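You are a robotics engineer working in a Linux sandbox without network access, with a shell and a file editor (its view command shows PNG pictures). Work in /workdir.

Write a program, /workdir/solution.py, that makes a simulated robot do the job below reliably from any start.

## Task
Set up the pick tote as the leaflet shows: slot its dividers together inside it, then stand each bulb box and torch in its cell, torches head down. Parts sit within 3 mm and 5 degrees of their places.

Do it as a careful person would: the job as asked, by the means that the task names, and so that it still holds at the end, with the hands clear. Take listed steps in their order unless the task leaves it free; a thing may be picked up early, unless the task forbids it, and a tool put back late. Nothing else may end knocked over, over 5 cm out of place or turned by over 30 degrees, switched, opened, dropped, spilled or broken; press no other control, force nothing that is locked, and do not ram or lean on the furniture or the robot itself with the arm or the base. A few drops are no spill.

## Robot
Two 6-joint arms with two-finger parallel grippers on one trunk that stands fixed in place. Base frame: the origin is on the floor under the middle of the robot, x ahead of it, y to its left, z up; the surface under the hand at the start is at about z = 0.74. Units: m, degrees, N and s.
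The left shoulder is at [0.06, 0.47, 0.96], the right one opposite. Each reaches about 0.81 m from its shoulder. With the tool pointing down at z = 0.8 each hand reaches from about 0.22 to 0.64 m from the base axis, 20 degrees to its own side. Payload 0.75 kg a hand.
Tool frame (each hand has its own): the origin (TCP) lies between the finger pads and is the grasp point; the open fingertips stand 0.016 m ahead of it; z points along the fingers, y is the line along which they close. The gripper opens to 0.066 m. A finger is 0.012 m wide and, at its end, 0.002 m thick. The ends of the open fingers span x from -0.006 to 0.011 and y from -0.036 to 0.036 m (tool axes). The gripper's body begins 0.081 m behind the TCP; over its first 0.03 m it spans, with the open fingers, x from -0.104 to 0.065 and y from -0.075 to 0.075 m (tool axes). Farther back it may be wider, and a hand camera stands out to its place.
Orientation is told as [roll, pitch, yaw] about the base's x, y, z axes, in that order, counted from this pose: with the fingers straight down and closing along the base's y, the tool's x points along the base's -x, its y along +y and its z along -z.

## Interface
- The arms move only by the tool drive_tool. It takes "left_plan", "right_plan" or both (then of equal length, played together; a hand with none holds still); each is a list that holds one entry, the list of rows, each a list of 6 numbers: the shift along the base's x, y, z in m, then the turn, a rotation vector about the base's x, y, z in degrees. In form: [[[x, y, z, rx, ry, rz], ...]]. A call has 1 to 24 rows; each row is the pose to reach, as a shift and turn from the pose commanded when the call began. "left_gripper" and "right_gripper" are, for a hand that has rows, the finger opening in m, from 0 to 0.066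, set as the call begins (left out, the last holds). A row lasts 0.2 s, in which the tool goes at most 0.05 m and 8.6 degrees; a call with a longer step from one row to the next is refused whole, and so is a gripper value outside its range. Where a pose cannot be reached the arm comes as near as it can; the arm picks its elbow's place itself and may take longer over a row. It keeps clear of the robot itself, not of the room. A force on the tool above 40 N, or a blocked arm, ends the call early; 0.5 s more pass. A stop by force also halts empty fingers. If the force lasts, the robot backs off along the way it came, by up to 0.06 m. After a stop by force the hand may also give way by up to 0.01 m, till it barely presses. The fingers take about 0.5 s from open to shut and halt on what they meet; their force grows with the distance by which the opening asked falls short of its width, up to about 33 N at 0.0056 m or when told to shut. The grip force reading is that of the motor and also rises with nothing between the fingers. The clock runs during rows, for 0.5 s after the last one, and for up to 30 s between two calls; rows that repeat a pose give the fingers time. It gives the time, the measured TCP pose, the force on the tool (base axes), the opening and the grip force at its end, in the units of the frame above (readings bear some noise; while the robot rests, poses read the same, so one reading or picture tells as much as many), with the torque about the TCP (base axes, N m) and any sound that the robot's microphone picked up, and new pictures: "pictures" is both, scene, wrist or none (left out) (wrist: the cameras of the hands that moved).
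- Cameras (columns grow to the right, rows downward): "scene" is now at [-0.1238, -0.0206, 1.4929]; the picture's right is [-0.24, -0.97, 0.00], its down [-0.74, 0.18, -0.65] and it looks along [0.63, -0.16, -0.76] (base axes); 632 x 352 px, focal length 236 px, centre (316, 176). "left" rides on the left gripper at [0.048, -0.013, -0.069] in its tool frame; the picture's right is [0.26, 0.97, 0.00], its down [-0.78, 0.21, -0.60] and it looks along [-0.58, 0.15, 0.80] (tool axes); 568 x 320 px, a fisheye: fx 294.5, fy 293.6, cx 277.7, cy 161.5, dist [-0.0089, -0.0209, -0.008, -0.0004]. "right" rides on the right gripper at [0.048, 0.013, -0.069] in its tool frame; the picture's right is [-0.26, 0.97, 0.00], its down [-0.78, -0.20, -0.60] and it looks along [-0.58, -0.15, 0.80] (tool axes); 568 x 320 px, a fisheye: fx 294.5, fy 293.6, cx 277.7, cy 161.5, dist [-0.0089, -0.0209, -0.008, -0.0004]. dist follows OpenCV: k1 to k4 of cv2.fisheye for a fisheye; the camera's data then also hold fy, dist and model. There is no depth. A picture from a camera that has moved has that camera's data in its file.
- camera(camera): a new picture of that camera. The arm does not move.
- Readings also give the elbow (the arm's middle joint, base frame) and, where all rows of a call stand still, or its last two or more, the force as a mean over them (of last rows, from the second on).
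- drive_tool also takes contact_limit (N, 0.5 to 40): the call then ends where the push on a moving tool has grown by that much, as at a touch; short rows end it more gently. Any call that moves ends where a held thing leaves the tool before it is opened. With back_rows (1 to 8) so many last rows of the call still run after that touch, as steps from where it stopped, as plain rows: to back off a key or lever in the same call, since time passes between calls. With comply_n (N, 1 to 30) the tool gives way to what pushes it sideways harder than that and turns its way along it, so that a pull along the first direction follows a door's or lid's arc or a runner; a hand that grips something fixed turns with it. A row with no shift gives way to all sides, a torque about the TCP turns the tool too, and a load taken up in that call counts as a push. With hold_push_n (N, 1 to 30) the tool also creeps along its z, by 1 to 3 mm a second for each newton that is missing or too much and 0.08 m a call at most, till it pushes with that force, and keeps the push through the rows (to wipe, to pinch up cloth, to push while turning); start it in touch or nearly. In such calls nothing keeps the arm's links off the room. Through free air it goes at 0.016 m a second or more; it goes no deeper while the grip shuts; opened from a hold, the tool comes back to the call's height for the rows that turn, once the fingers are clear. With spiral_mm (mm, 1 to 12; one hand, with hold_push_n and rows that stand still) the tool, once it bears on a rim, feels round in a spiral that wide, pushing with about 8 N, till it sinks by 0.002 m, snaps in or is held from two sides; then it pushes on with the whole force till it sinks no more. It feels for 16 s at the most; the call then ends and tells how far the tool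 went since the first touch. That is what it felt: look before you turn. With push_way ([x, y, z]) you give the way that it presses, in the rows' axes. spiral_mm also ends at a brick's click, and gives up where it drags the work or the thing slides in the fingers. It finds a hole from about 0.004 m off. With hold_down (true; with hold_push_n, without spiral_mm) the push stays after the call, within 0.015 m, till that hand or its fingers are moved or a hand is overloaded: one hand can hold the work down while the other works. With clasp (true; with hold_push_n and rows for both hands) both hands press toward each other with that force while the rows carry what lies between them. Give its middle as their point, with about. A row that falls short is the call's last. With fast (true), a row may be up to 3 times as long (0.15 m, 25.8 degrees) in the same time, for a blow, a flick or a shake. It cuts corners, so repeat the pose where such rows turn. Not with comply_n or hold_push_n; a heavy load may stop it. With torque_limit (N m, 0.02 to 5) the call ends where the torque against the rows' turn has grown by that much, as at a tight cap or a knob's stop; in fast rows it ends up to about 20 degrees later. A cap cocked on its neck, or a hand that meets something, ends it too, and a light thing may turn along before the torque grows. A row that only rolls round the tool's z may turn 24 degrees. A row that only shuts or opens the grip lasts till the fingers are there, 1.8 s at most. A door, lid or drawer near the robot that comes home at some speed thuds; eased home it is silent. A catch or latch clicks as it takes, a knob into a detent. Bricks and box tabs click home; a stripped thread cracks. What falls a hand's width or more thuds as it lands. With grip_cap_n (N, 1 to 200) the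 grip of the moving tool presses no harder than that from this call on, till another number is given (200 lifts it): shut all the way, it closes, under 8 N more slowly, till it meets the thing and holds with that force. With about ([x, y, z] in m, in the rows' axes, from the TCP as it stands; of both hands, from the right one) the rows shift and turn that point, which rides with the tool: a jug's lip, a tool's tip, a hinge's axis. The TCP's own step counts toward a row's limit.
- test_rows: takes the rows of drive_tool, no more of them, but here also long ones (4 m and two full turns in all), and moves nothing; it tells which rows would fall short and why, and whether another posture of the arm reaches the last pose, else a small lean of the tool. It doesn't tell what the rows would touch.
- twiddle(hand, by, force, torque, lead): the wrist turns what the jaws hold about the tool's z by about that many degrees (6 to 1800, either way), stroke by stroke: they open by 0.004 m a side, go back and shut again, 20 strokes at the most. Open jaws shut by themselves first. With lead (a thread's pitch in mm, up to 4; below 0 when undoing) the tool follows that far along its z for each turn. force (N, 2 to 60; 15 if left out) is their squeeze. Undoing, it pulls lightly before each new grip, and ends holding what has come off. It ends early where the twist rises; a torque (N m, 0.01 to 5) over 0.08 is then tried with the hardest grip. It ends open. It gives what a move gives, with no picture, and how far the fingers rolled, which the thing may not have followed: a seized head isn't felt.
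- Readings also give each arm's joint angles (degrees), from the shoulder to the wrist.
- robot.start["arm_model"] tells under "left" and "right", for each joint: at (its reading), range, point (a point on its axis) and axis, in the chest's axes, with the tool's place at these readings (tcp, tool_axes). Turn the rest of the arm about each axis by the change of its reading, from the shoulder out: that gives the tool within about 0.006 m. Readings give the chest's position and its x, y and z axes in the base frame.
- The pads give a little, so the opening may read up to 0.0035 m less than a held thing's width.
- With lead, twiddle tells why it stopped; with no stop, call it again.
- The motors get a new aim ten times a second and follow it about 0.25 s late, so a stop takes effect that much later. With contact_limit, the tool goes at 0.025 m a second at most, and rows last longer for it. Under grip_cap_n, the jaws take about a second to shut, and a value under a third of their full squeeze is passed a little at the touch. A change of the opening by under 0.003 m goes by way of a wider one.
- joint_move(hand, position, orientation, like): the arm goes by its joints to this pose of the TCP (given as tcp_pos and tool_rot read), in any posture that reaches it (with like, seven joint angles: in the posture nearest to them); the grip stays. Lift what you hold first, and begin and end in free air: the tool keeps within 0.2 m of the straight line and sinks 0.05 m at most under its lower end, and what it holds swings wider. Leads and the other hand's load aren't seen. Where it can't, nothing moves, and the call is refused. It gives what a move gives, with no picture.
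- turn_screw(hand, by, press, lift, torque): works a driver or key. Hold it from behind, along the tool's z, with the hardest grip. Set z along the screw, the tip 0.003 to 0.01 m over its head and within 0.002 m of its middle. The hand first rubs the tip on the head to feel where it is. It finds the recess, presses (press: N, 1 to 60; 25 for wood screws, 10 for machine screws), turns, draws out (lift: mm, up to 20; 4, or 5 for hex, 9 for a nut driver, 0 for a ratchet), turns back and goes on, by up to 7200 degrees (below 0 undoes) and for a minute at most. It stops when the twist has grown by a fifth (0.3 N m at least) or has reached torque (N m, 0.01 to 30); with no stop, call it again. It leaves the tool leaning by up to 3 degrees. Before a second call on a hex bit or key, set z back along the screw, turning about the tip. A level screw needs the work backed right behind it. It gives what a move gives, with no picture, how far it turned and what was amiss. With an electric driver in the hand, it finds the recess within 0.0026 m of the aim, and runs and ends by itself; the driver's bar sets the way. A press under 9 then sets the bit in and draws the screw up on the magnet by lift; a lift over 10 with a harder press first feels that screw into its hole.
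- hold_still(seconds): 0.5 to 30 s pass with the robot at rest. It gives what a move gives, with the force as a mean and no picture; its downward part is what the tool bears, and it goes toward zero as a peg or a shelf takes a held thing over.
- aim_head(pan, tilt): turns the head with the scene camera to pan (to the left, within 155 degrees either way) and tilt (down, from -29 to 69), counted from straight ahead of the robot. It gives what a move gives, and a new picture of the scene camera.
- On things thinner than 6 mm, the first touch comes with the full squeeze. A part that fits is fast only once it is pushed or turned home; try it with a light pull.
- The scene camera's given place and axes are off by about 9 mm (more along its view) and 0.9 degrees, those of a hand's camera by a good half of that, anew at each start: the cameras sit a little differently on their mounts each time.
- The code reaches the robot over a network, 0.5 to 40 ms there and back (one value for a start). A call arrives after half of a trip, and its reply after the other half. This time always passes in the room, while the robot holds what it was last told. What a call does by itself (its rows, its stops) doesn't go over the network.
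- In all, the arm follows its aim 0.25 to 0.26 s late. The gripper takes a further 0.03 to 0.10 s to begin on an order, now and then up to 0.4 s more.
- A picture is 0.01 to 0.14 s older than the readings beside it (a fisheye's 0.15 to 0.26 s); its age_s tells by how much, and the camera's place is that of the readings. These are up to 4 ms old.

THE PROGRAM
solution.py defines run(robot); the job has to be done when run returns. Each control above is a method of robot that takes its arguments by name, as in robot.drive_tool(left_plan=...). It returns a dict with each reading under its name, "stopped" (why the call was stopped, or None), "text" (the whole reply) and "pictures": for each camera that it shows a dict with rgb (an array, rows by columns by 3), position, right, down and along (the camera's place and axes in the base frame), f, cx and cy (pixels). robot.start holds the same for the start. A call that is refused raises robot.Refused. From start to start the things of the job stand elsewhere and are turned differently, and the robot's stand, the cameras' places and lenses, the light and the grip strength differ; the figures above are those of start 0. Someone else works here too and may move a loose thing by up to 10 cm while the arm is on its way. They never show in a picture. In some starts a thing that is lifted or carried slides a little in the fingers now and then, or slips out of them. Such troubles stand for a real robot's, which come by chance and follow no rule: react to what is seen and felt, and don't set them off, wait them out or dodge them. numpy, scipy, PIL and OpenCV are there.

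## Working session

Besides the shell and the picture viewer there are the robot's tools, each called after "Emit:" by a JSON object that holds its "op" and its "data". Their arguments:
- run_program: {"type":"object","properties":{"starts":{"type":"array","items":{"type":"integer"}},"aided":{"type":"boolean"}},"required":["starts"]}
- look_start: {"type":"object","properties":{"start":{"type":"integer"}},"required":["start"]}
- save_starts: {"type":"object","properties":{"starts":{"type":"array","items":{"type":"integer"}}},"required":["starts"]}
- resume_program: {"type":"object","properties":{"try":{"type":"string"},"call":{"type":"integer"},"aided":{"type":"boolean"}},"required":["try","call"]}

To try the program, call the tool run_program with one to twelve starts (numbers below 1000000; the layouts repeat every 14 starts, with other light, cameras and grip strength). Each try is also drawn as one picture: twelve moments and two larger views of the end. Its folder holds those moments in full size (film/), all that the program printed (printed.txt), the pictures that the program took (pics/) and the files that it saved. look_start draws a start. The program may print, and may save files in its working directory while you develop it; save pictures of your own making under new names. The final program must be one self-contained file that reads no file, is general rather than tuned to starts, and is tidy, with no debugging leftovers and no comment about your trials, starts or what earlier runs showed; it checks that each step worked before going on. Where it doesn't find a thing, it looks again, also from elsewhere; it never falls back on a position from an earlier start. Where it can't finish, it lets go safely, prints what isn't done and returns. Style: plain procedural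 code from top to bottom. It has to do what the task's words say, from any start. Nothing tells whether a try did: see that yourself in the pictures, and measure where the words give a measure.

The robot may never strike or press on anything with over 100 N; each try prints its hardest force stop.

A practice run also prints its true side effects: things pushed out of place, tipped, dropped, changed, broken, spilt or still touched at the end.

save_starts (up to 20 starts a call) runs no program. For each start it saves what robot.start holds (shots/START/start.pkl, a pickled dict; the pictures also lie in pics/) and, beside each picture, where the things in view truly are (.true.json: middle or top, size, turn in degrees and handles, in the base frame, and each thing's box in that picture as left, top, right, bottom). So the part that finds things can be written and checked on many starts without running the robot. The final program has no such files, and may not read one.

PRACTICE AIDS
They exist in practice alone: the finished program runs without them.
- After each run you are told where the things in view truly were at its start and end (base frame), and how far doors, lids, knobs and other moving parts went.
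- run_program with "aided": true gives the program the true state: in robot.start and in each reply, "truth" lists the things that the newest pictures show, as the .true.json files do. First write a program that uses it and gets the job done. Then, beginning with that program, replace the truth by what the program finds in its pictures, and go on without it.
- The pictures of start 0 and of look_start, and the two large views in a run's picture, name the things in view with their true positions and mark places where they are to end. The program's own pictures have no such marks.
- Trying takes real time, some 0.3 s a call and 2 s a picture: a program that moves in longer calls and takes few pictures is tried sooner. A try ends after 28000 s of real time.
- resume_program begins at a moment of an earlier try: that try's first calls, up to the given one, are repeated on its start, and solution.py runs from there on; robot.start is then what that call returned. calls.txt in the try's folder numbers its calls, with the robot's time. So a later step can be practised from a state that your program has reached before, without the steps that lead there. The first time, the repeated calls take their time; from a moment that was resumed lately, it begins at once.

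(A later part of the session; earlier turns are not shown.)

```bash
cd /workdir && wc -l m/*.py
```

```text
    81 m/a_base.py
   208 m/b_shapes.py
    97 m/c_arm.py
   248 m/d_vision.py
    86 m/e_room.py
   213 m/f_motion.py
   194 m/g_survey.py
   155 m/h_items.py
   200 m/i_plan.py
   409 m/j_handle.py
   209 m/k_task.py
  2100 total
```

```bash
cd /workdir && cat m/j_handle.py
```

```text
# ---------------------------------------------------------------- keeping track of things

def doubt_about(pivot, pose, *sigmas):
    """The covariance of a pose, from deviations along and about the axes of another pose."""
    axes, lever = pivot[:3, :3], pose[:3, 3] - pivot[:3, 3]
    slopes = np.block([[axes, np.cross(axes.T, lever).T], [np.zeros((3, 3)), axes]])
    return slopes @ spread(*sigmas) @ slopes.T


def best_match(mover, views, targets, things, root, reach=36):
    """The pose near that of a thing or a view that puts most edges of the targets on edges in the views.

    root is a square root of the mover's doubt.
    """
    edges = [expected_edges(view, targets, things) for view in views]
    found = np.vstack([np.minimum(edge_profiles(view, e, reach)[1] / (0.6 * e["contrast"][:, None]), 1) for view, e in zip(views, edges)])
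    slopes = np.vstack([edge_slopes(view, e, mover["pose"][:3, 3]) for view, e in zip(views, edges)]) @ root
    steps, rows = 1.2 * RANDOM.normal(size=(2000, 6)), np.arange(len(found))
    if not len(rows):
        return mover["pose"]
    for width, jitter in ((7, 0.5), (3, 0.15)):
        near = cv2.blur(cv2.dilate(found, np.ones((1, width))), (width, 1))
        steps = anneal(lambda steps: near[rows, np.clip(steps @ slopes.T + reach + 0.5, 0, 2 * reach).astype(int)].mean(1)
                       - 0.004 * (steps * steps).sum(1), steps, jitter * np.eye(6), 7, 20, 12)[0][None]
    return nudge(mover["pose"], root @ steps[0] * (-1 if "image" in mover else 1))


def track(thing, views, things, doubt):
    """Fits a thing anew: close to where it was, or, where that fits clearly better, anywhere within its doubt.

    Returns the share of its edges that agree, or None if too few of them are in view.
    """
    prior, root = thing["pose"], np.linalg.cholesky(doubt)
    best, merit, share, seen = prior, -1, 0, 0
    for attempt in range(6):
        if attempt > 1:
            thing["pose"] = prior if attempt == 2 else nudge(prior, root @ RANDOM.normal(size=6))
            thing["pose"] = best_match(thing, views, [thing], things, root)
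        if attempt == 0:
            agree, expected, _ = fit_edges(thing, views, [thing], things, doubt / 36, (3, 2, 2))
        else:
            agree, expected, _ = fit_edges(thing, views, [thing], things, doubt, (12, 7, 4, 2, 2) if attempt == 1 else (6, 3, 2, 2), prior)
        print("      track", thing["colour"], "%d/%d" % (agree, expected), (offset(thing["pose"], prior) * U).round(1))  #DBG
        value = agree / (expected + 5) - 0.015 * length(np.linalg.solve(root, offset(thing["pose"], prior))) - 0.025 * (attempt > 0)
        if value > merit:
            best, merit, share, seen = thing["pose"], value, agree / (expected + 5), expected
        if seen < 20 or (attempt and share > (0.85 if attempt == 1 else 0.65)):
            break
    thing["pose"] = best if share > 0.3 and seen >= 20 else prior
    return share if seen >= 20 else None


def is_gone(thing, view, things):
    """Whether a view shows the bare table or board where a box or torch should be."""
    shape, eye = thing["shape"], view["pose"][:3, 3]
    coloured = AGREEMENT[shape["point_tints"], LOOKS.index(thing["colour"])] > 0
    points, normals = carried(thing["pose"], shape["points"][coloured]), shape["normals"][coloured] @ thing["pose"][:3, :3].T
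    rays = unit(points - eye)
    seen = (cast(things, eye, rays)[0] > length(points - eye) - 0.003) & (rays @ view["pose"][:3, 2] > 0.3)
    area = (seen * np.maximum(-(rays * normals).sum(1), 0) * shape["patch"]) @ sample(view["looks"], project(view, points))
    own, bare = area[LOOKS.index(thing["colour"])], area[LOOKS.index("wood")] + area[LOOKS.index("grey")]
    return bare > 0.0005 and bare > 3 * own


def find_again(thing, views, things):
    """Checks that a resting thing is about where it was, and corrects its pose."""
    prior = thing["pose"]
    centre = prior @ shift(z=HEIGHT[thing["kind"]] / 2)
    if thing["kind"] in DIVIDERS:
        fit = track(thing, views, things, doubt_about(centre, prior, 0.6, 2, 1, 1, 2, 0.6))
        return fit is None or fit > 0.3
    upright_fit = lean(prior) < 1 and track(thing, views, things, spread(3, 3, 0.3, 0.05, 0.05, 5)) or 0
    if upright_fit < 0.6:
        upright, thing["pose"] = thing["pose"], prior
        fit = track(thing, views, things, doubt_about(centre, prior, 3, 3, 3, 3, 3, 5))
        if fit is None or max(fit, upright_fit) < 0.3:
            return fit is None
        if fit < upright_fit + 0.1:
            thing["pose"] = upright
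        else:
            sharpen(thing, views, things, spread(1, 1, 1, 1, 1, 2))
    return not is_gone(thing, views[-1], things)


def move_tote(things, pose):
    """Puts the tote at a level pose, and what stands in it along with it."""
    tote = of_kind(things, "tote")[0]
    motion = shift(*pose[:2, 3], BOARD_Z) @ spin("z", heading(pose)) @ inverse(tote["pose"])
    for thing in things:
        if thing is tote or thing["placed"]:
            thing["pose"] = motion @ thing["pose"]


def follow_tote(view, things, play=1.0, reaches=(5, 3, 2)):
    """The tote stands loose, so it is measured anew in every view. Returns False if it is clearly not near where it was."""
    tote, seen, pushed = of_kind(things, "tote")[0], dict(view), dict(view)
    targets = [tote] + [thing for thing in of_kind(things, *DIVIDERS) if thing["placed"]]
    doubt = doubt_about(tote["pose"], view["pose"], 1.2 * play, 1.2 * play, 0.2, 0.05, 0.05, 0.6 * play)
    agree, expected, _ = fit_edges(seen, [seen], targets, things, doubt, reaches)
    if expected >= 60 and agree < 0.55 * expected:
        doubt = doubt_about(tote["pose"], view["pose"], 10, 10, 0.5, 0.1, 0.1, 4)
        for _ in range(2):
            pushed["pose"] = best_match(pushed, [pushed], targets, things, np.linalg.cholesky(doubt), 60)
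        wide = fit_edges(pushed, [pushed], targets, things, doubt, (5, 3, 2))
        print("   wide %d/%d" % wide[:2], "%d/%d" % (agree, expected))  #DBG
        if wide[0] > max(40, 0.55 * wide[1], 1.4 * agree):
            seen, (agree, expected, _) = pushed, wide
    print("   tote %d/%d" % (agree, expected), (offset(view["pose"] @ inverse(seen["pose"]) @ tote["pose"], of_kind(things, "board")[0]["pose"] @ shift(TOTE_AHEAD)) * U).round(1))  #DBG
    if agree > max(30, 0.5 * expected):
        move_tote(things, view["pose"] @ inverse(seen["pose"]) @ tote["pose"])
    return expected < 60 or agree > 0.4 * expected


def match_face(thing, side, pads):
    """The pose, slid in its plane and swung about pads, in which a divider covers the evenly coloured face in a side view."""
    def rings(margin):
        y, z = thing["shape"]["corners"][:, 1].max() + margin, 0.025 + margin
        ring = np.linspace([(-y, -z), (y, -z), (y, z), (-y, z)], [(y, -z), (y, z), (-y, z), (-y, -z)], 16).reshape(-1, 2)
        return np.c_[np.zeros(len(ring)), ring + [0, 0.025]]

    def poses(steps):
        return pads @ shift(0, steps[..., 0], steps[..., 1]) @ spin("x", steps[..., 2]) @ inverse(pads) @ thing["pose"]

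    def score(steps):
        inner, outer = (sample(alike, project(side, carried(poses(steps), rings(margin)))).mean(1) for margin in (-0.004, 0.004))
        return inner - 0.6 * outer - 0.002 * ((steps / [0.0015, 0.003, 12]) ** 2).sum(1)

    under_pads = project(side, carried(pads, np.array([(0, y, z) for y in (-0.01, -0.005, 0.005, 0.01) for z in (-0.015, -0.02, -0.025)])))
    brightness = side["image"].sum(2, keepdims=True) + 10
    traits = np.dstack([np.log(brightness) / 0.3, side["image"] / brightness / 0.045])
    alike = np.exp(-length(traits - np.median(sample(traits, under_pads), 0)) ** 2)
    alike = cv2.GaussianBlur(np.where(side["clear"], alike - 0.5, 0), (0, 0), 1.5)
    steps, merit = anneal(score, RANDOM.normal(size=(400, 3)) * [0.0015, 0.003, 18], np.diag([0.001, 0.002, 3]))
    print("      face", steps * [1e3, 1e3, 1], "%.2f" % merit)  #DBG
    return poses(steps)


def track_divider(arm, view, sides, things):
    """A held divider stays flat between the fingers, but may slide and swing in its plane, which only side views show."""
    thing, tool = arm["load"], tool_pose(arm)
    thing["pose"] = flat = tool @ squared(thing, arm["in_hand"], 0)
    fits = [(0.3, flat)]
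    pads = shift(*(tool @ shift(*PAD) - flat)[:3, 3]) @ flat
    for side in sides:
        mask_fingers(side, inverse(tool) @ side["pose"], arm["opening"])
        for start, trust in ((flat, 1.15), (match_face(thing, side, pads), 1)):
            thing["pose"] = start
            agree, expected, _ = fit_edges(thing, sides, [thing], things, doubt_about(pads, start, 0.1, 1, 1.5, 1.5, 0.1, 0.1), (3, 2, 2))
            print("      side %d/%d" % (agree, expected), (offset(thing["pose"], flat) * U).round(1))  #DBG
            fits.append((trust * agree / (expected + 40), thing["pose"]))
    thing["pose"] = max(fits, key=lambda fit: fit[0])[1]
    fit_edges(thing, [view] + sides, [thing], things, doubt_about(pads, thing["pose"], 0.4, 0.3, 0.5, 0.3, 0.8, 0.8), (7, 4, 2, 2))
    print("      both", (offset(thing["pose"], flat) * U).round(1))  #DBG


def track_item(arm, view, things):
    """A held box or torch may slide between the fingers, and swing far about them if it is knocked."""
    thing, pads = arm["load"], tool_pose(arm) @ shift(*PAD)
    start, fits = thing["pose"], []
    for swing in (0, -14, 14, -28, 28, -42, 42):
        thing["pose"] = pads @ spin("y", swing) @ inverse(pads) @ start
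        share = track(thing, [view], things, doubt_about(pads, thing["pose"], 2.5, 0.6, 3, 1, 4, 1))
        if swing == 0 and (share is None or share > 0.55):
            return
        fits.append((0.66 if swing == 0 else share or 0, thing["pose"]))
    print("      swings", np.array([fit[0] for fit in fits]))  #DBG
    thing["pose"] = max(fits, key=lambda fit: fit[0])[1]


def look(arm, things):
    """Takes a picture from the hand, and from it corrects where the hand, its load and the tote are."""
    load, tote = arm["load"], of_kind(things, "tote")[0]
    sides = [look(arm["other"], without(things, load))] if arm["watched"] else []
    view, before = raw_view(arm), tote["pose"]
    mask_fingers(view, camera_mount(arm["hand"], arm["calibration"]), arm["opening"])
    classify(view, arm["neutral"])
    anchor(arm, view, things)
    arm["lost_tote"] = not follow_tote(view, things)
    arm["fix"] = view["pose"] @ inverse(camera_pose(arm["hand"], arm["joints"], arm["calibration"]))
    take_reply(arm, arm["reply"])
    sides = [dict(side, pose=tote["pose"] @ inverse(before) @ side["pose"], any_colour=True) for side in sides]
    dbg_state(arm, view, things, sides)  #DBG
    if holds(arm):
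        if load["kind"] in DIVIDERS:
            track_divider(arm, view, sides, things)
        else:
            track_item(arm, view, things)
        arm["in_hand"] = inverse(tool_pose(arm)) @ load["pose"]
    dbg_show(view, things, sides)  #DBG
    return view


def glance(arm, head):
    """A new picture from the head, which has not moved since it took the view head."""
    view = dict(head_view(arm["robot"].camera(camera="scene")["pictures"]["scene"]), pose=head["pose"])
    classify(view, head["neutral"])
    return view


# ---------------------------------------------------------------- picking up and putting down

def spans(arm, thing):
    """Whether the closed fingers stand as far apart as they do on this thing."""
    return max(THICKNESS[thing["kind"]] - 0.007, 0.0008) < arm["opening"] < THICKNESS[thing["kind"]] + 0.017


def holds(arm):
    return arm["load"] is not None and spans(arm, arm["load"])


def widest_opening(things, thing, tool):
    """The widest opening with which the fingers get to and from this pose past the other things."""
    room, way = height_map(without(things, thing)), tool @ shift(z=np.linspace(0, -BACK_OFF, 5))
    openings = THICKNESS[thing["kind"]] + np.array(FINGER_PLAY)
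    return next((opening for opening in openings if not touches(room, way, finger_points(opening), 3).any()), openings[-1])


def squared(thing, in_hand, opening):
    """How a thing sits once the closing fingers have centred it and, as far as their opening tells, turned it flat between them."""
    side = np.abs(in_hand[1, :2]).argmax()
    across = in_hand[:3, side] * np.sign(in_hand[1, side])
    if thing["kind"] == "torch":
        across = unit(np.array([0, 1, 0]) - in_hand[1, 2] * in_hand[:3, 2])
    turn = np.cross(across, [0, 1, 0]) * ramp(opening - THICKNESS[thing["kind"]], 0.006, 0.0015)
    held = shift(*(in_hand[:3, 3] + in_hand[:3, 2] * ((PAD - in_hand[:3, 3]) @ in_hand[:3, 2])))
    return shift(y=-held[1, 3]) @ nudge(held, np.r_[0, 0, 0, turn]) @ inverse(held) @ in_hand


def reach_for(plan, things, head):
    """Brings the open fingers to a thing, by sight. Returns None, or what went wrong."""
    arm, thing, grip = plan["arm"], plan["thing"], plan["grip"]
    fingers = arm["hand"] + "_gripper"
    travel(arm, things, joints_near(arm, thing["pose"] @ grip @ shift(z=-BACK_OFF)), **{fingers: WIDE_OPEN})
    views, overview = [look(arm, things)], glance(arm, head)
    for item in of_kind(things, *ITEMS):
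        item["astray"] = is_gone(item, overview, things) or is_gone(item, views[0], things)
    if any(item["astray"] for item in of_kind(things, *ITEMS)):
        return "something was moved"
    for back in (BACK_OFF, 0.025):
        if not find_again(thing, views, things):
            thing["astray"] = True
            return "it is not where it was"
        tool = thing["pose"] @ grip
        if not np.isfinite(tool_costs(arm, height_map(without(things, thing)), THICKNESS[thing["kind"]], tool[None])[0]):
            return "the way to it is blocked"
        opening = {fingers: widest_opening(things, thing, tool) if plan["way"] is None else WIDE_OPEN}
        if back == BACK_OFF:
            stopped = come_down(arm, tool @ shift(z=-back), **opening)
            views.append(look(arm, things))
        else:
            stopped = (glide(arm, tool @ shift(z=-back), 0.25, **opening) or settle(arm, tool @ shift(z=-back), PAD[None], 0.0015)
                       or glide(arm, tool, 0.15) or settle(arm, tool, PAD[None], 0.0015, 3))
        if stopped:
            glide(arm, tool @ shift(z=-BACK_OFF), 0.2, free=False)
            return "the hand met something on the way to it"
    return None


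def drag(plan):
    """Pinches the thing between the fingers and draws it along the table. It has to be found anew afterwards."""
    arm, thing, start = plan["arm"], plan["thing"], tool_pose(plan["arm"])
    set_fingers(arm, 0)
    print("   pinched", arm["opening"])  #DBG
    corners = shift(*np.array([0 * UP, 0.008 * UP, plan["way"] + 0.008 * UP, plan["way"] + 0.002 * UP]).T) @ start
    follow(arm, np.vstack([straight(arm, a, b) for a, b in zip(corners, corners[1:])]), 0.15, free=False)
    let_go(arm, WIDE_OPEN)
    thing["pose"], thing["astray"] = shift(*plan["way"]) @ thing["pose"], True


def pick(plan, things):
    """Grips and lifts the thing between the fingers. Returns None, or what went wrong."""
    arm, thing = plan["arm"], plan["thing"]
    opening = min(arm["opening"], WIDE_OPEN)
    set_fingers(arm, 0)
    print("   gripped", arm["opening"], arm["reply"][arm["hand"] + "_gripper_force"], (offset(tool_pose(arm), thing["pose"] @ plan["grip"]) * U).round(1))  #DBG
    if not spans(arm, thing):
        let_go(arm, opening)
        thing["astray"] = True
        return "the fingers missed it"
    arm["load"], thing["placed"] = thing, False
    arm["in_hand"] = squared(thing, inverse(tool_pose(arm)) @ thing["pose"], arm["opening"])
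    glide(arm, shift(z=0.025) @ tool_pose(arm), 0.15, free=False)
    rise(arm, things)
    look(arm, things)
    return None if holds(arm) else "it slipped out"


def let_go(arm, opening):
    """Opens the fingers and draws them back along themselves."""
    arm.update(load=None, watched=False)
    set_fingers(arm, opening)
    glide(arm, tool_pose(arm) @ shift(z=-BACK_OFF), 0.2, free=False)


def tool_for(arm, base, place, height=0.0):
    """The tool pose that has the load at a height over a place, given in the frame of the thing base."""
    return shift(z=height) @ base["pose"] @ place @ inverse(arm["in_hand"])


def load_miss(arm, tool):
    """How far each corner of the load is from where this tool pose has it."""
    corners = carried(arm["in_hand"], arm["load"]["shape"]["corners"])
    return carried(tool_pose(arm), corners) - carried(tool, corners)


def limb_points(arm, joints):
    """Points along the forearm and at the corners of the hand."""
    elbow, wrist, tool = arm_poses(arm["hand"], joints, arm["calibration"])
    return np.concatenate([np.linspace(elbow[..., :3, 3], wrist[..., :3, 3], 8, axis=-2), carried(tool, HAND_POINTS[::4]), carried(tool, HAND_TIPS)], -2)


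def watch(arm, things, base, place):
    """Brings the other hand's camera to where it sees the face of the held divider over a place, if there is such a spot."""
    other, goal, best = arm["other"], base["pose"] @ place, (-0.3, None)
    taken = limb_points(arm, joints_to(arm, np.stack([tool_for(arm, base, place, height) for height in (0, 0.07, 0.14)]))).reshape(-1, 3)
    target = goal[:3, 3] + 0.075 * UP
    for distance in (0.27, 0.32, 0.37):
        joints, ways = viewpoints(other, things, target, distance)
        merits = np.abs(ways @ goal[:3, 0]) - 2 * distance - 0.0005 * np.abs(joints[:, 5]) - (ways[:, 2] < -0.75)
        for k in np.argsort(-merits)[:40]:
            on_the_way = limb_points(other, np.linspace(other["joints"], joints[k], 6)).reshape(-1, 1, 3)
            if merits[k] > best[0] and length(on_the_way - taken).min() > 0.1:
                best = merits[k], joints[k]
    print("   watch", best)  #DBG
    if best[1] is not None:
        arm["watched"] = not travel(other, things, best[1], **{other["hand"] + "_gripper": WIDE_OPEN})


def can_put(arm, base, place):
    """Whether the hand still holds its load, and can take it down to a place as it sits in the fingers now."""
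    return (holds(arm) and not (arm["lost_tote"] and base["kind"] == "tote")
            and all(joint_room(joints_to(arm, tool_for(arm, base, place, height))) > -3 for height in (0, 0.057)))


def steer(arm, things, base, place, height, tolerance):
    """Brings the load to a height over a place, by sight."""
    for _ in range(4):
        if not can_put(arm, base, place):
            break
        settle(arm, tool_for(arm, base, place, height), carried(arm["in_hand"], arm["load"]["shape"]["corners"]), 0.8 * tolerance)
        look(arm, things)
        miss = length(load_miss(arm, tool_for(arm, base, place, height)) * SIDEWAYS_FIRST).max()
        print("    steer", (offset(arm["load"]["pose"], shift(z=height) @ base["pose"] @ place) * U).round(1), "%.1f" % (1e3 * miss))  #DBG
        if miss < tolerance:
            break


def thread_in(arm, base, place):
    """Lowers a divider past the rim and the ribs in short steps, and works it sideways where it rests on them."""
    lead = np.zeros(3)
    for height in (0.0525, 0.0485, 0.0445, 0.04):
        tool = tool_for(arm, base, place, height)
        for _ in range(5):
            stopped = glide(arm, shift(*lead) @ tool, 0.1, free=False)
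            miss = load_miss(arm, tool)
            print("      thread", height, (miss.mean(0) * 1e3).round(1), "%.1f" % (1e3 * length(miss * SIDEWAYS_FIRST).max()), arm["reply"][arm["hand"] + "_contact_force"])  #DBG
            if stopped or length(miss * SIDEWAYS_FIRST).max() < (0.0012 if height > 0.045 else 0.0018):
                break
            lead = np.clip(lead - 0.4 * miss.mean(0) * [1, 1, 0], -0.002, 0.002)
        if stopped or miss[:, 2].mean() > 0.0035:
            return "caught"
    return None


def lower(arm, things, base, place):
    """Lowers the load in stages to just over a place. Returns False if it caught on something or slipped out."""
    slotted = arm["load"]["kind"] in DIVIDERS
    come_down(arm, tool_for(arm, base, place, 0.057))
    steer(arm, things, base, place, 0.056, 0.0016 if slotted else 0.003)
    for height in (0.04, 0.0035):
        if not can_put(arm, base, place):
            return False
        if slotted and base["kind"] == "tote" and height > 0.01:
            stopped = thread_in(arm, base, place)
        else:
            stopped = glide(arm, tool_for(arm, base, place, height), 0.1, free=not slotted)
        look(arm, things)
        print("    lowered", height, (offset(arm["load"]["pose"], shift(z=height) @ base["pose"] @ place) * U).round(1), arm["reply"][arm["hand"] + "_contact_force"])  #DBG
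        if stopped or load_miss(arm, tool_for(arm, base, place, height))[:, 2].max() > 0.005:
            return False
    if not slotted and length(load_miss(arm, tool_for(arm, base, place, height)) * SIDEWAYS_FIRST).max() > 0.0018:
        steer(arm, things, base, place, height, 0.0018)
    return can_put(arm, base, place)


def put(arm, things, base, place):
    """Sets the load down at a place in the frame of the thing base. Returns None, or what went wrong."""
    thing = arm["load"]
    travel(arm, things, joints_near(arm, tool_for(arm, base, place)))
    if thing["kind"] in DIVIDERS:
        watch(arm, things, base, place)
    look(arm, things)
    if not any(can_put(arm, base, place) and lower(arm, things, base, place) for _ in range(4)):
        return ("it doesn't go in" if can_put(arm, base, place) else "it slipped out" if not holds(arm)
                else "the tote was moved" if arm["lost_tote"] else "its place is out of reach")
    for again in range(3):
        if again:
            glide(arm, tool_for(arm, base, place, 0.004), 0.1, free=False)
        glide(arm, tool_for(arm, base, place, -0.0015), 0.08, free=False)
        print("    down", (offset(thing["pose"], base["pose"] @ place) * U).round(1))  #DBG
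        if thing["kind"] in DIVIDERS or length(load_miss(arm, tool_for(arm, base, place)).mean(0)[:2]) < 0.0015:
            break
    opening = widest_opening(things, thing, tool_pose(arm))
    thing["pose"], thing["placed"] = base["pose"] @ place, base["kind"] == "tote"
    let_go(arm, opening)
    thing["astray"] = not find_again(thing, [look(arm, things)], things)
    return "it is not where it was put" if thing["astray"] else None
```

```bash
cd /workdir && cat m/k_task.py m/a_base.py
```

```text
# ---------------------------------------------------------------- the job

ORDER = DIVIDERS + ITEMS
MOST_MOVES = 60
NAMES = dict(long="long divider", short="short divider", box="{} bulb box", torch="{} torch")
SWEEP = [(x, y, 0.78) for y in (-0.45, -0.2, 0.05, 0.3, 0.5) for x in (0.33, 0.56)]


def name_of(thing):
    return NAMES[thing["kind"]].format(thing["colour"])


def make_way(arms, arm, things):
    for other in without(arms, arm):
        park(other, things)


def survey(arms):
    """Finds the kit and calibrates both arms against it. Returns the things and the views, the head's first, or None."""
    for pan, tilt in ((0, 48), (0, 56), (-20, 48), (20, 48), (0, 40)):
        found = find_kit(arms[0]["robot"].aim_head(pan=pan, tilt=tilt)["pictures"]["scene"])
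        if found:
            things, views = found[0] + find_surroundings(found[1], found[0]), [found[1]]
            for arm in arms:
                make_way(arms, arm, things)
                views += calibrate_arm(arm, things) or [None]
            if all(views):
                return things, views
            make_way(arms, None, things)
    return None


def look_at(arms, things, point, earlier, distance=0.2):
    """A hand's view of a point, from a direction that the earlier views don't have; none if no hand gets there."""
    seen_from = [unit(point - view["pose"][:3, 3]) for view in earlier if view["lens"] is not None and cropped(view, point, 0.03)]
    others, best = [thing for thing in obstacles(things, None) if not inside([thing], point[None], -0.01)[0]], None
    for arm, reach in itertools.product(arms, (distance, distance + 0.07, distance + 0.15)):
        joints, ways = viewpoints(arm, things, point, reach)
        if len(joints):
            novelty = np.min([length(ways - way) for way in seen_from + [-UP, UP]], 0)
            merits = (np.minimum(novelty, 0.6) - 3 * reach - 0.001 * np.abs(joints - arm["joints"]).max(1)
                      - (cast(others, point, -ways)[0] < reach))
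            if best is None or merits.max() > best[0]:
                best = merits.max(), arm, joints[merits.argmax()]
    if best is None:
        return []
    _, arm, joints = best
    make_way(arms, arm, things)
    travel(arm, things, joints, **{arm["hand"] + "_gripper": WIDE_OPEN})
    return [look(arm, things)]


def locate(item, arms, things, head):
    """Searches for a box or torch: from the head, round its last place, then all over the table. Adds it to things if found."""
    make_way(arms, None, things)
    views = [glance(arms[0], head)]
    for points in ([], [] if item["pose"] is None else [middle(item)] * 2, SWEEP):
        for point in points:
            views += look_at(arms, things, np.array(point), views, 0.28)
        if search_item(item, views, things):
            for _ in range(2):
                views += look_at(arms, things + [item], middle(item), views)
            if search_item(item, views, things):
                things.append(item)
                return True
    return False


def find_tote(arms, things, head):
    """Searches for the tote round its last place, with the head camera."""
    view, tote = glance(arms[0], head), of_kind(things, "tote")[0]
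    patches = scene_patches([tote] + [thing for thing in things if thing["placed"]], view["pose"][:3, 3])
    to_tote = inverse(tote["pose"])
    patches.update(points=carried(to_tote, patches["points"]), normals=patches["normals"] @ to_tote[:3, :3].T)
    x, y = tote["pose"][:2, 3, None] + np.arange(-0.12, 0.13, 0.02)
    move_tote(things, search_flat(view, patches, BOARD_Z, x, y, heading(tote["pose"]) + np.arange(-30, 31, 15))[0])
    follow_tote(view, things, 5, (3, 2, 2))


def misfit(thing, things):
    """How far a thing is from the nearest of its places, as a share of what is allowed."""
    shares = [9.0]
    for goal in goal_poses(things, thing):
        error = inverse(goal) @ thing["pose"]
        period = dict(long=180, short=180, box=90, torch=1e-6)[thing["kind"]]
        turn = abs((heading(error) + period / 2) % period - period / 2)
        centre = error[:3, 3] + (error[:3, 2] - UP) * HEIGHT[thing["kind"]] / 2
        shares.append(max(length(centre) / 0.003, np.hypot(turn, lean(error)) / 5))
    return min(shares)


def set_down(plan, things, head):
    """Puts the load in its place, or else on the way there. Returns None, or what went wrong last."""
    arm, trouble = plan["arm"], None
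    for _ in range(6):
        target = plan_put(arm, things, plan) if holds(arm) else None
        if target is None:
            break
        base = of_kind(things, "tote" if target[1] else "board")[0]
        earlier, trouble = trouble, put(arm, things, base, inverse(base["pose"]) @ target[0])
        arm["watched"] = False
        park(arm["other"], things)
        if arm["load"] is None:
            return trouble or earlier
        print("  put:", trouble)  #DBG
        if trouble == "the tote was moved":
            before = base["pose"]
            park(arm, things)
            find_tote([arm], things, head)
            plan["poses"][0] = base["pose"] @ inverse(before) @ plan["poses"][0]
        elif trouble == "it doesn't go in":
            plan["values"][target[2]] = np.inf
    return trouble or "there is no room to put it down"


def empty_hand(arm, things):
    """After a failure: lowers what the hand still holds onto what lies under it, and lets go."""
    thing = arm["load"]
    if thing is None:
        return
    thing["astray"] = True
    if holds(arm):
        room = height_map(without(things, thing))
        drop = depth_under(room, carried(thing["pose"], thing["shape"]["corners"]), 0).max()
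        glide(arm, shift(z=drop) @ tool_pose(arm), 0.15, free=False)
        let_go(arm, widest_opening(things, thing, tool_pose(arm)))
    arm["load"] = None


def move(plan, arms, things, head):
    """Carries out a plan, and checks where the thing has come to rest."""
    arm, thing = plan["arm"], plan["thing"]
    print("PLAN", name_of(thing), thing["pose"][:3, 3], "lean %d" % lean(thing["pose"]), arm["hand"], "cost %.1f tilt %d" % (plan["cost"], 180 - lean(thing["pose"] @ plan["grip"])), "slant %.2f" % (thing["pose"] @ plan["grip"])[2, 1], plan["way"])  #DBG
    make_way(arms, arm, things)
    trouble = reach_for(plan, things, head)
    if plan["way"] is not None:
        thing["drags"] += 1
        if not trouble:
            drag(plan)
        return
    trouble = trouble or pick(plan, things) or set_down(plan, things, head)
    empty_hand(arm, things)
    print("DONE", trouble, thing["placed"], "misfit %.2f" % misfit(thing, things))  #DBG
    if trouble:
        print(f"The {name_of(thing)}: {trouble}.")
        thing["grudge"] = thing["grudge"] + np.zeros((len(arms), len(GRIPS[thing["kind"]])))
        thing["grudge"][plan["choice"]] += 0.7
    if thing["placed"] and misfit(thing, things) > 0.75:
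        thing["placed"] = False


def inspect_tote(arms, things):
    """Looks at the tote from several sides, and marks the parts that are not in their places."""
    tote, views = of_kind(things, "tote")[0], []
    for y in (0.04, -0.04, 0.0):
        before = tote["pose"]
        new = look_at(arms, things, carried(tote["pose"], np.array([[0, y, 0.09]]))[0], views, 0.25)
        views = [dict(view, pose=tote["pose"] @ inverse(before) @ view["pose"]) for view in views] + new
    for thing in [thing for thing in things if thing["placed"]]:
        thing["astray"] = not find_again(thing, views, things)
        print("CHECK", name_of(thing), thing["astray"], "misfit %.2f" % misfit(thing, things))  #DBG
        thing["placed"] = not thing["astray"] and misfit(thing, things) < 0.8


def set_up_tote(arms, things, parts, head):
    searches = 0
    for _ in range(MOST_MOVES):
        for item in of_kind(parts, *ITEMS):
            if item["astray"] and searches < 20:
                searches, item["placed"], things[:] = searches + 1, False, without(things, item)
                item["astray"] = not locate(item, arms, things, head)
        if all(part["placed"] for part in parts):
            inspect_tote(arms, things)
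        kinds = [kind for kind in ORDER if not all(part["placed"] for part in of_kind(parts, kind))]
        if not kinds:
            return
        groups = [[thing for thing in of_kind(things, kind) if not thing["placed"]] for kind in (kinds[:1] if kinds[0] in DIVIDERS else kinds)]
        plan = next(filter(None, (next_move(arms, things, waiting) for waiting in groups if waiting)), None)
        if plan is not None:
            move(plan, arms, things, head)
        elif searches >= 20 or not any(item["astray"] for item in of_kind(parts, *ITEMS)):
            return


def run(robot):
    arms = [make_arm(robot, hand) for hand in HANDS]
    for arm, other in zip(arms, arms[::-1]):
        arm["other"] = other
        take_aim(arm, PARKED.astype(float))
    set_fingers(arms[0], 0); print("EMPTY", arms[0]["opening"])  #DBG
    scene = survey(arms)
    if scene is None:
        print("Nothing is done: the kit was not found, or the arms could not be calibrated against it.")
        return
    things, views = scene
    items = make_items()
    find_items(items, views, things)
    parts = of_kind(things, *DIVIDERS) + items
    try:
        set_up_tote(arms, things, parts, views[0])
    except robot.Refused as refusal:
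        print("The robot refused a move:", refusal)
    for arm in arms:
        empty_hand(arm, things)
        park(arm, things)
    undone = [name_of(part) for part in parts if not part["placed"]]
    print("Not in place: " + ", ".join(undone) + "." if undone else "The tote is set up.")
"""Sets up the pick tote: slots the dividers together, then stands the bulb boxes and torches in their cells.

The head camera finds the kit, which fixes the world frame. Each arm is then calibrated against the kit with its own
camera. Every part is looked at before it is gripped, again in the hand, and once more where it was put.
Lengths are in m, joint angles in degrees, and poses are 4 x 4 matrices.
"""
import itertools

import cv2
import numpy as np
from scipy.spatial import ConvexHull
from scipy.spatial.transform import Rotation

RANDOM = np.random.default_rng(0)
UP = np.array([0.0, 0.0, 1.0])


# ---------------------------------------------------------------- poses

def shift(x=0.0, y=0.0, z=0.0):
    x, y, z = np.broadcast_arrays(x, y, z)
    pose = np.tile(np.eye(4), x.shape + (1, 1))
    pose[..., 0, 3], pose[..., 1, 3], pose[..., 2, 3] = x, y, z
    return pose


def spin(axis, degrees):
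    angle = np.radians(degrees)
    pose = np.tile(np.eye(4), np.shape(angle) + (1, 1))
    i, j = {"x": (1, 2), "y": (2, 0), "z": (0, 1)}[axis]
    pose[..., i, i] = pose[..., j, j] = np.cos(angle)
    pose[..., j, i] = np.sin(angle)
    pose[..., i, j] = -np.sin(angle)
    return pose


def nudge(pose, step):
    """Shifts a pose by step[:3] and turns it about its own origin by the rotation vector step[3:]."""
    step = np.asarray(step, float)
    turn = Rotation.from_rotvec(step[..., 3:].reshape(-1, 3)).as_matrix().reshape(step.shape[:-1] + (3, 3))
    axes = turn @ pose[..., :3, :3]
    moved = np.tile(np.eye(4), axes.shape[:-2] + (1, 1))
    moved[..., :3, :3] = axes
    moved[..., :3, 3] = pose[..., :3, 3] + step[..., :3]
    return moved


def offset(goal, pose):
    """The step that nudges pose onto goal."""
    turn = goal[..., :3, :3] @ pose[..., :3, :3].swapaxes(-1, -2)
    vector = Rotation.from_matrix(turn.reshape(-1, 3, 3)).as_rotvec().reshape(turn.shape[:-1])
    return np.concatenate([goal[..., :3, 3] - pose[..., :3, 3], vector], -1)


def inverse(pose):
    return np.linalg.inv(pose)


def carried(pose, points):
    return points @ pose[..., :3, :3].swapaxes(-1, -2) + pose[..., None, :3, 3]


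def length(vectors):
    return np.linalg.norm(vectors, axis=-1)


def unit(vectors):
    return vectors / (length(vectors)[..., None] + 1e-12)


def spread(*sigmas):
    """Covariance of a step from six deviations, given in mm and degrees."""
    return np.diag(np.r_[np.array(sigmas[:3]) / 1000, np.radians(sigmas[3:])] ** 2)


def heading(pose):
    return np.degrees(np.arctan2(pose[1, 0], pose[0, 0]))


def lean(pose):
    return np.degrees(np.arccos(np.clip(pose[..., 2, 2], -1, 1)))
```

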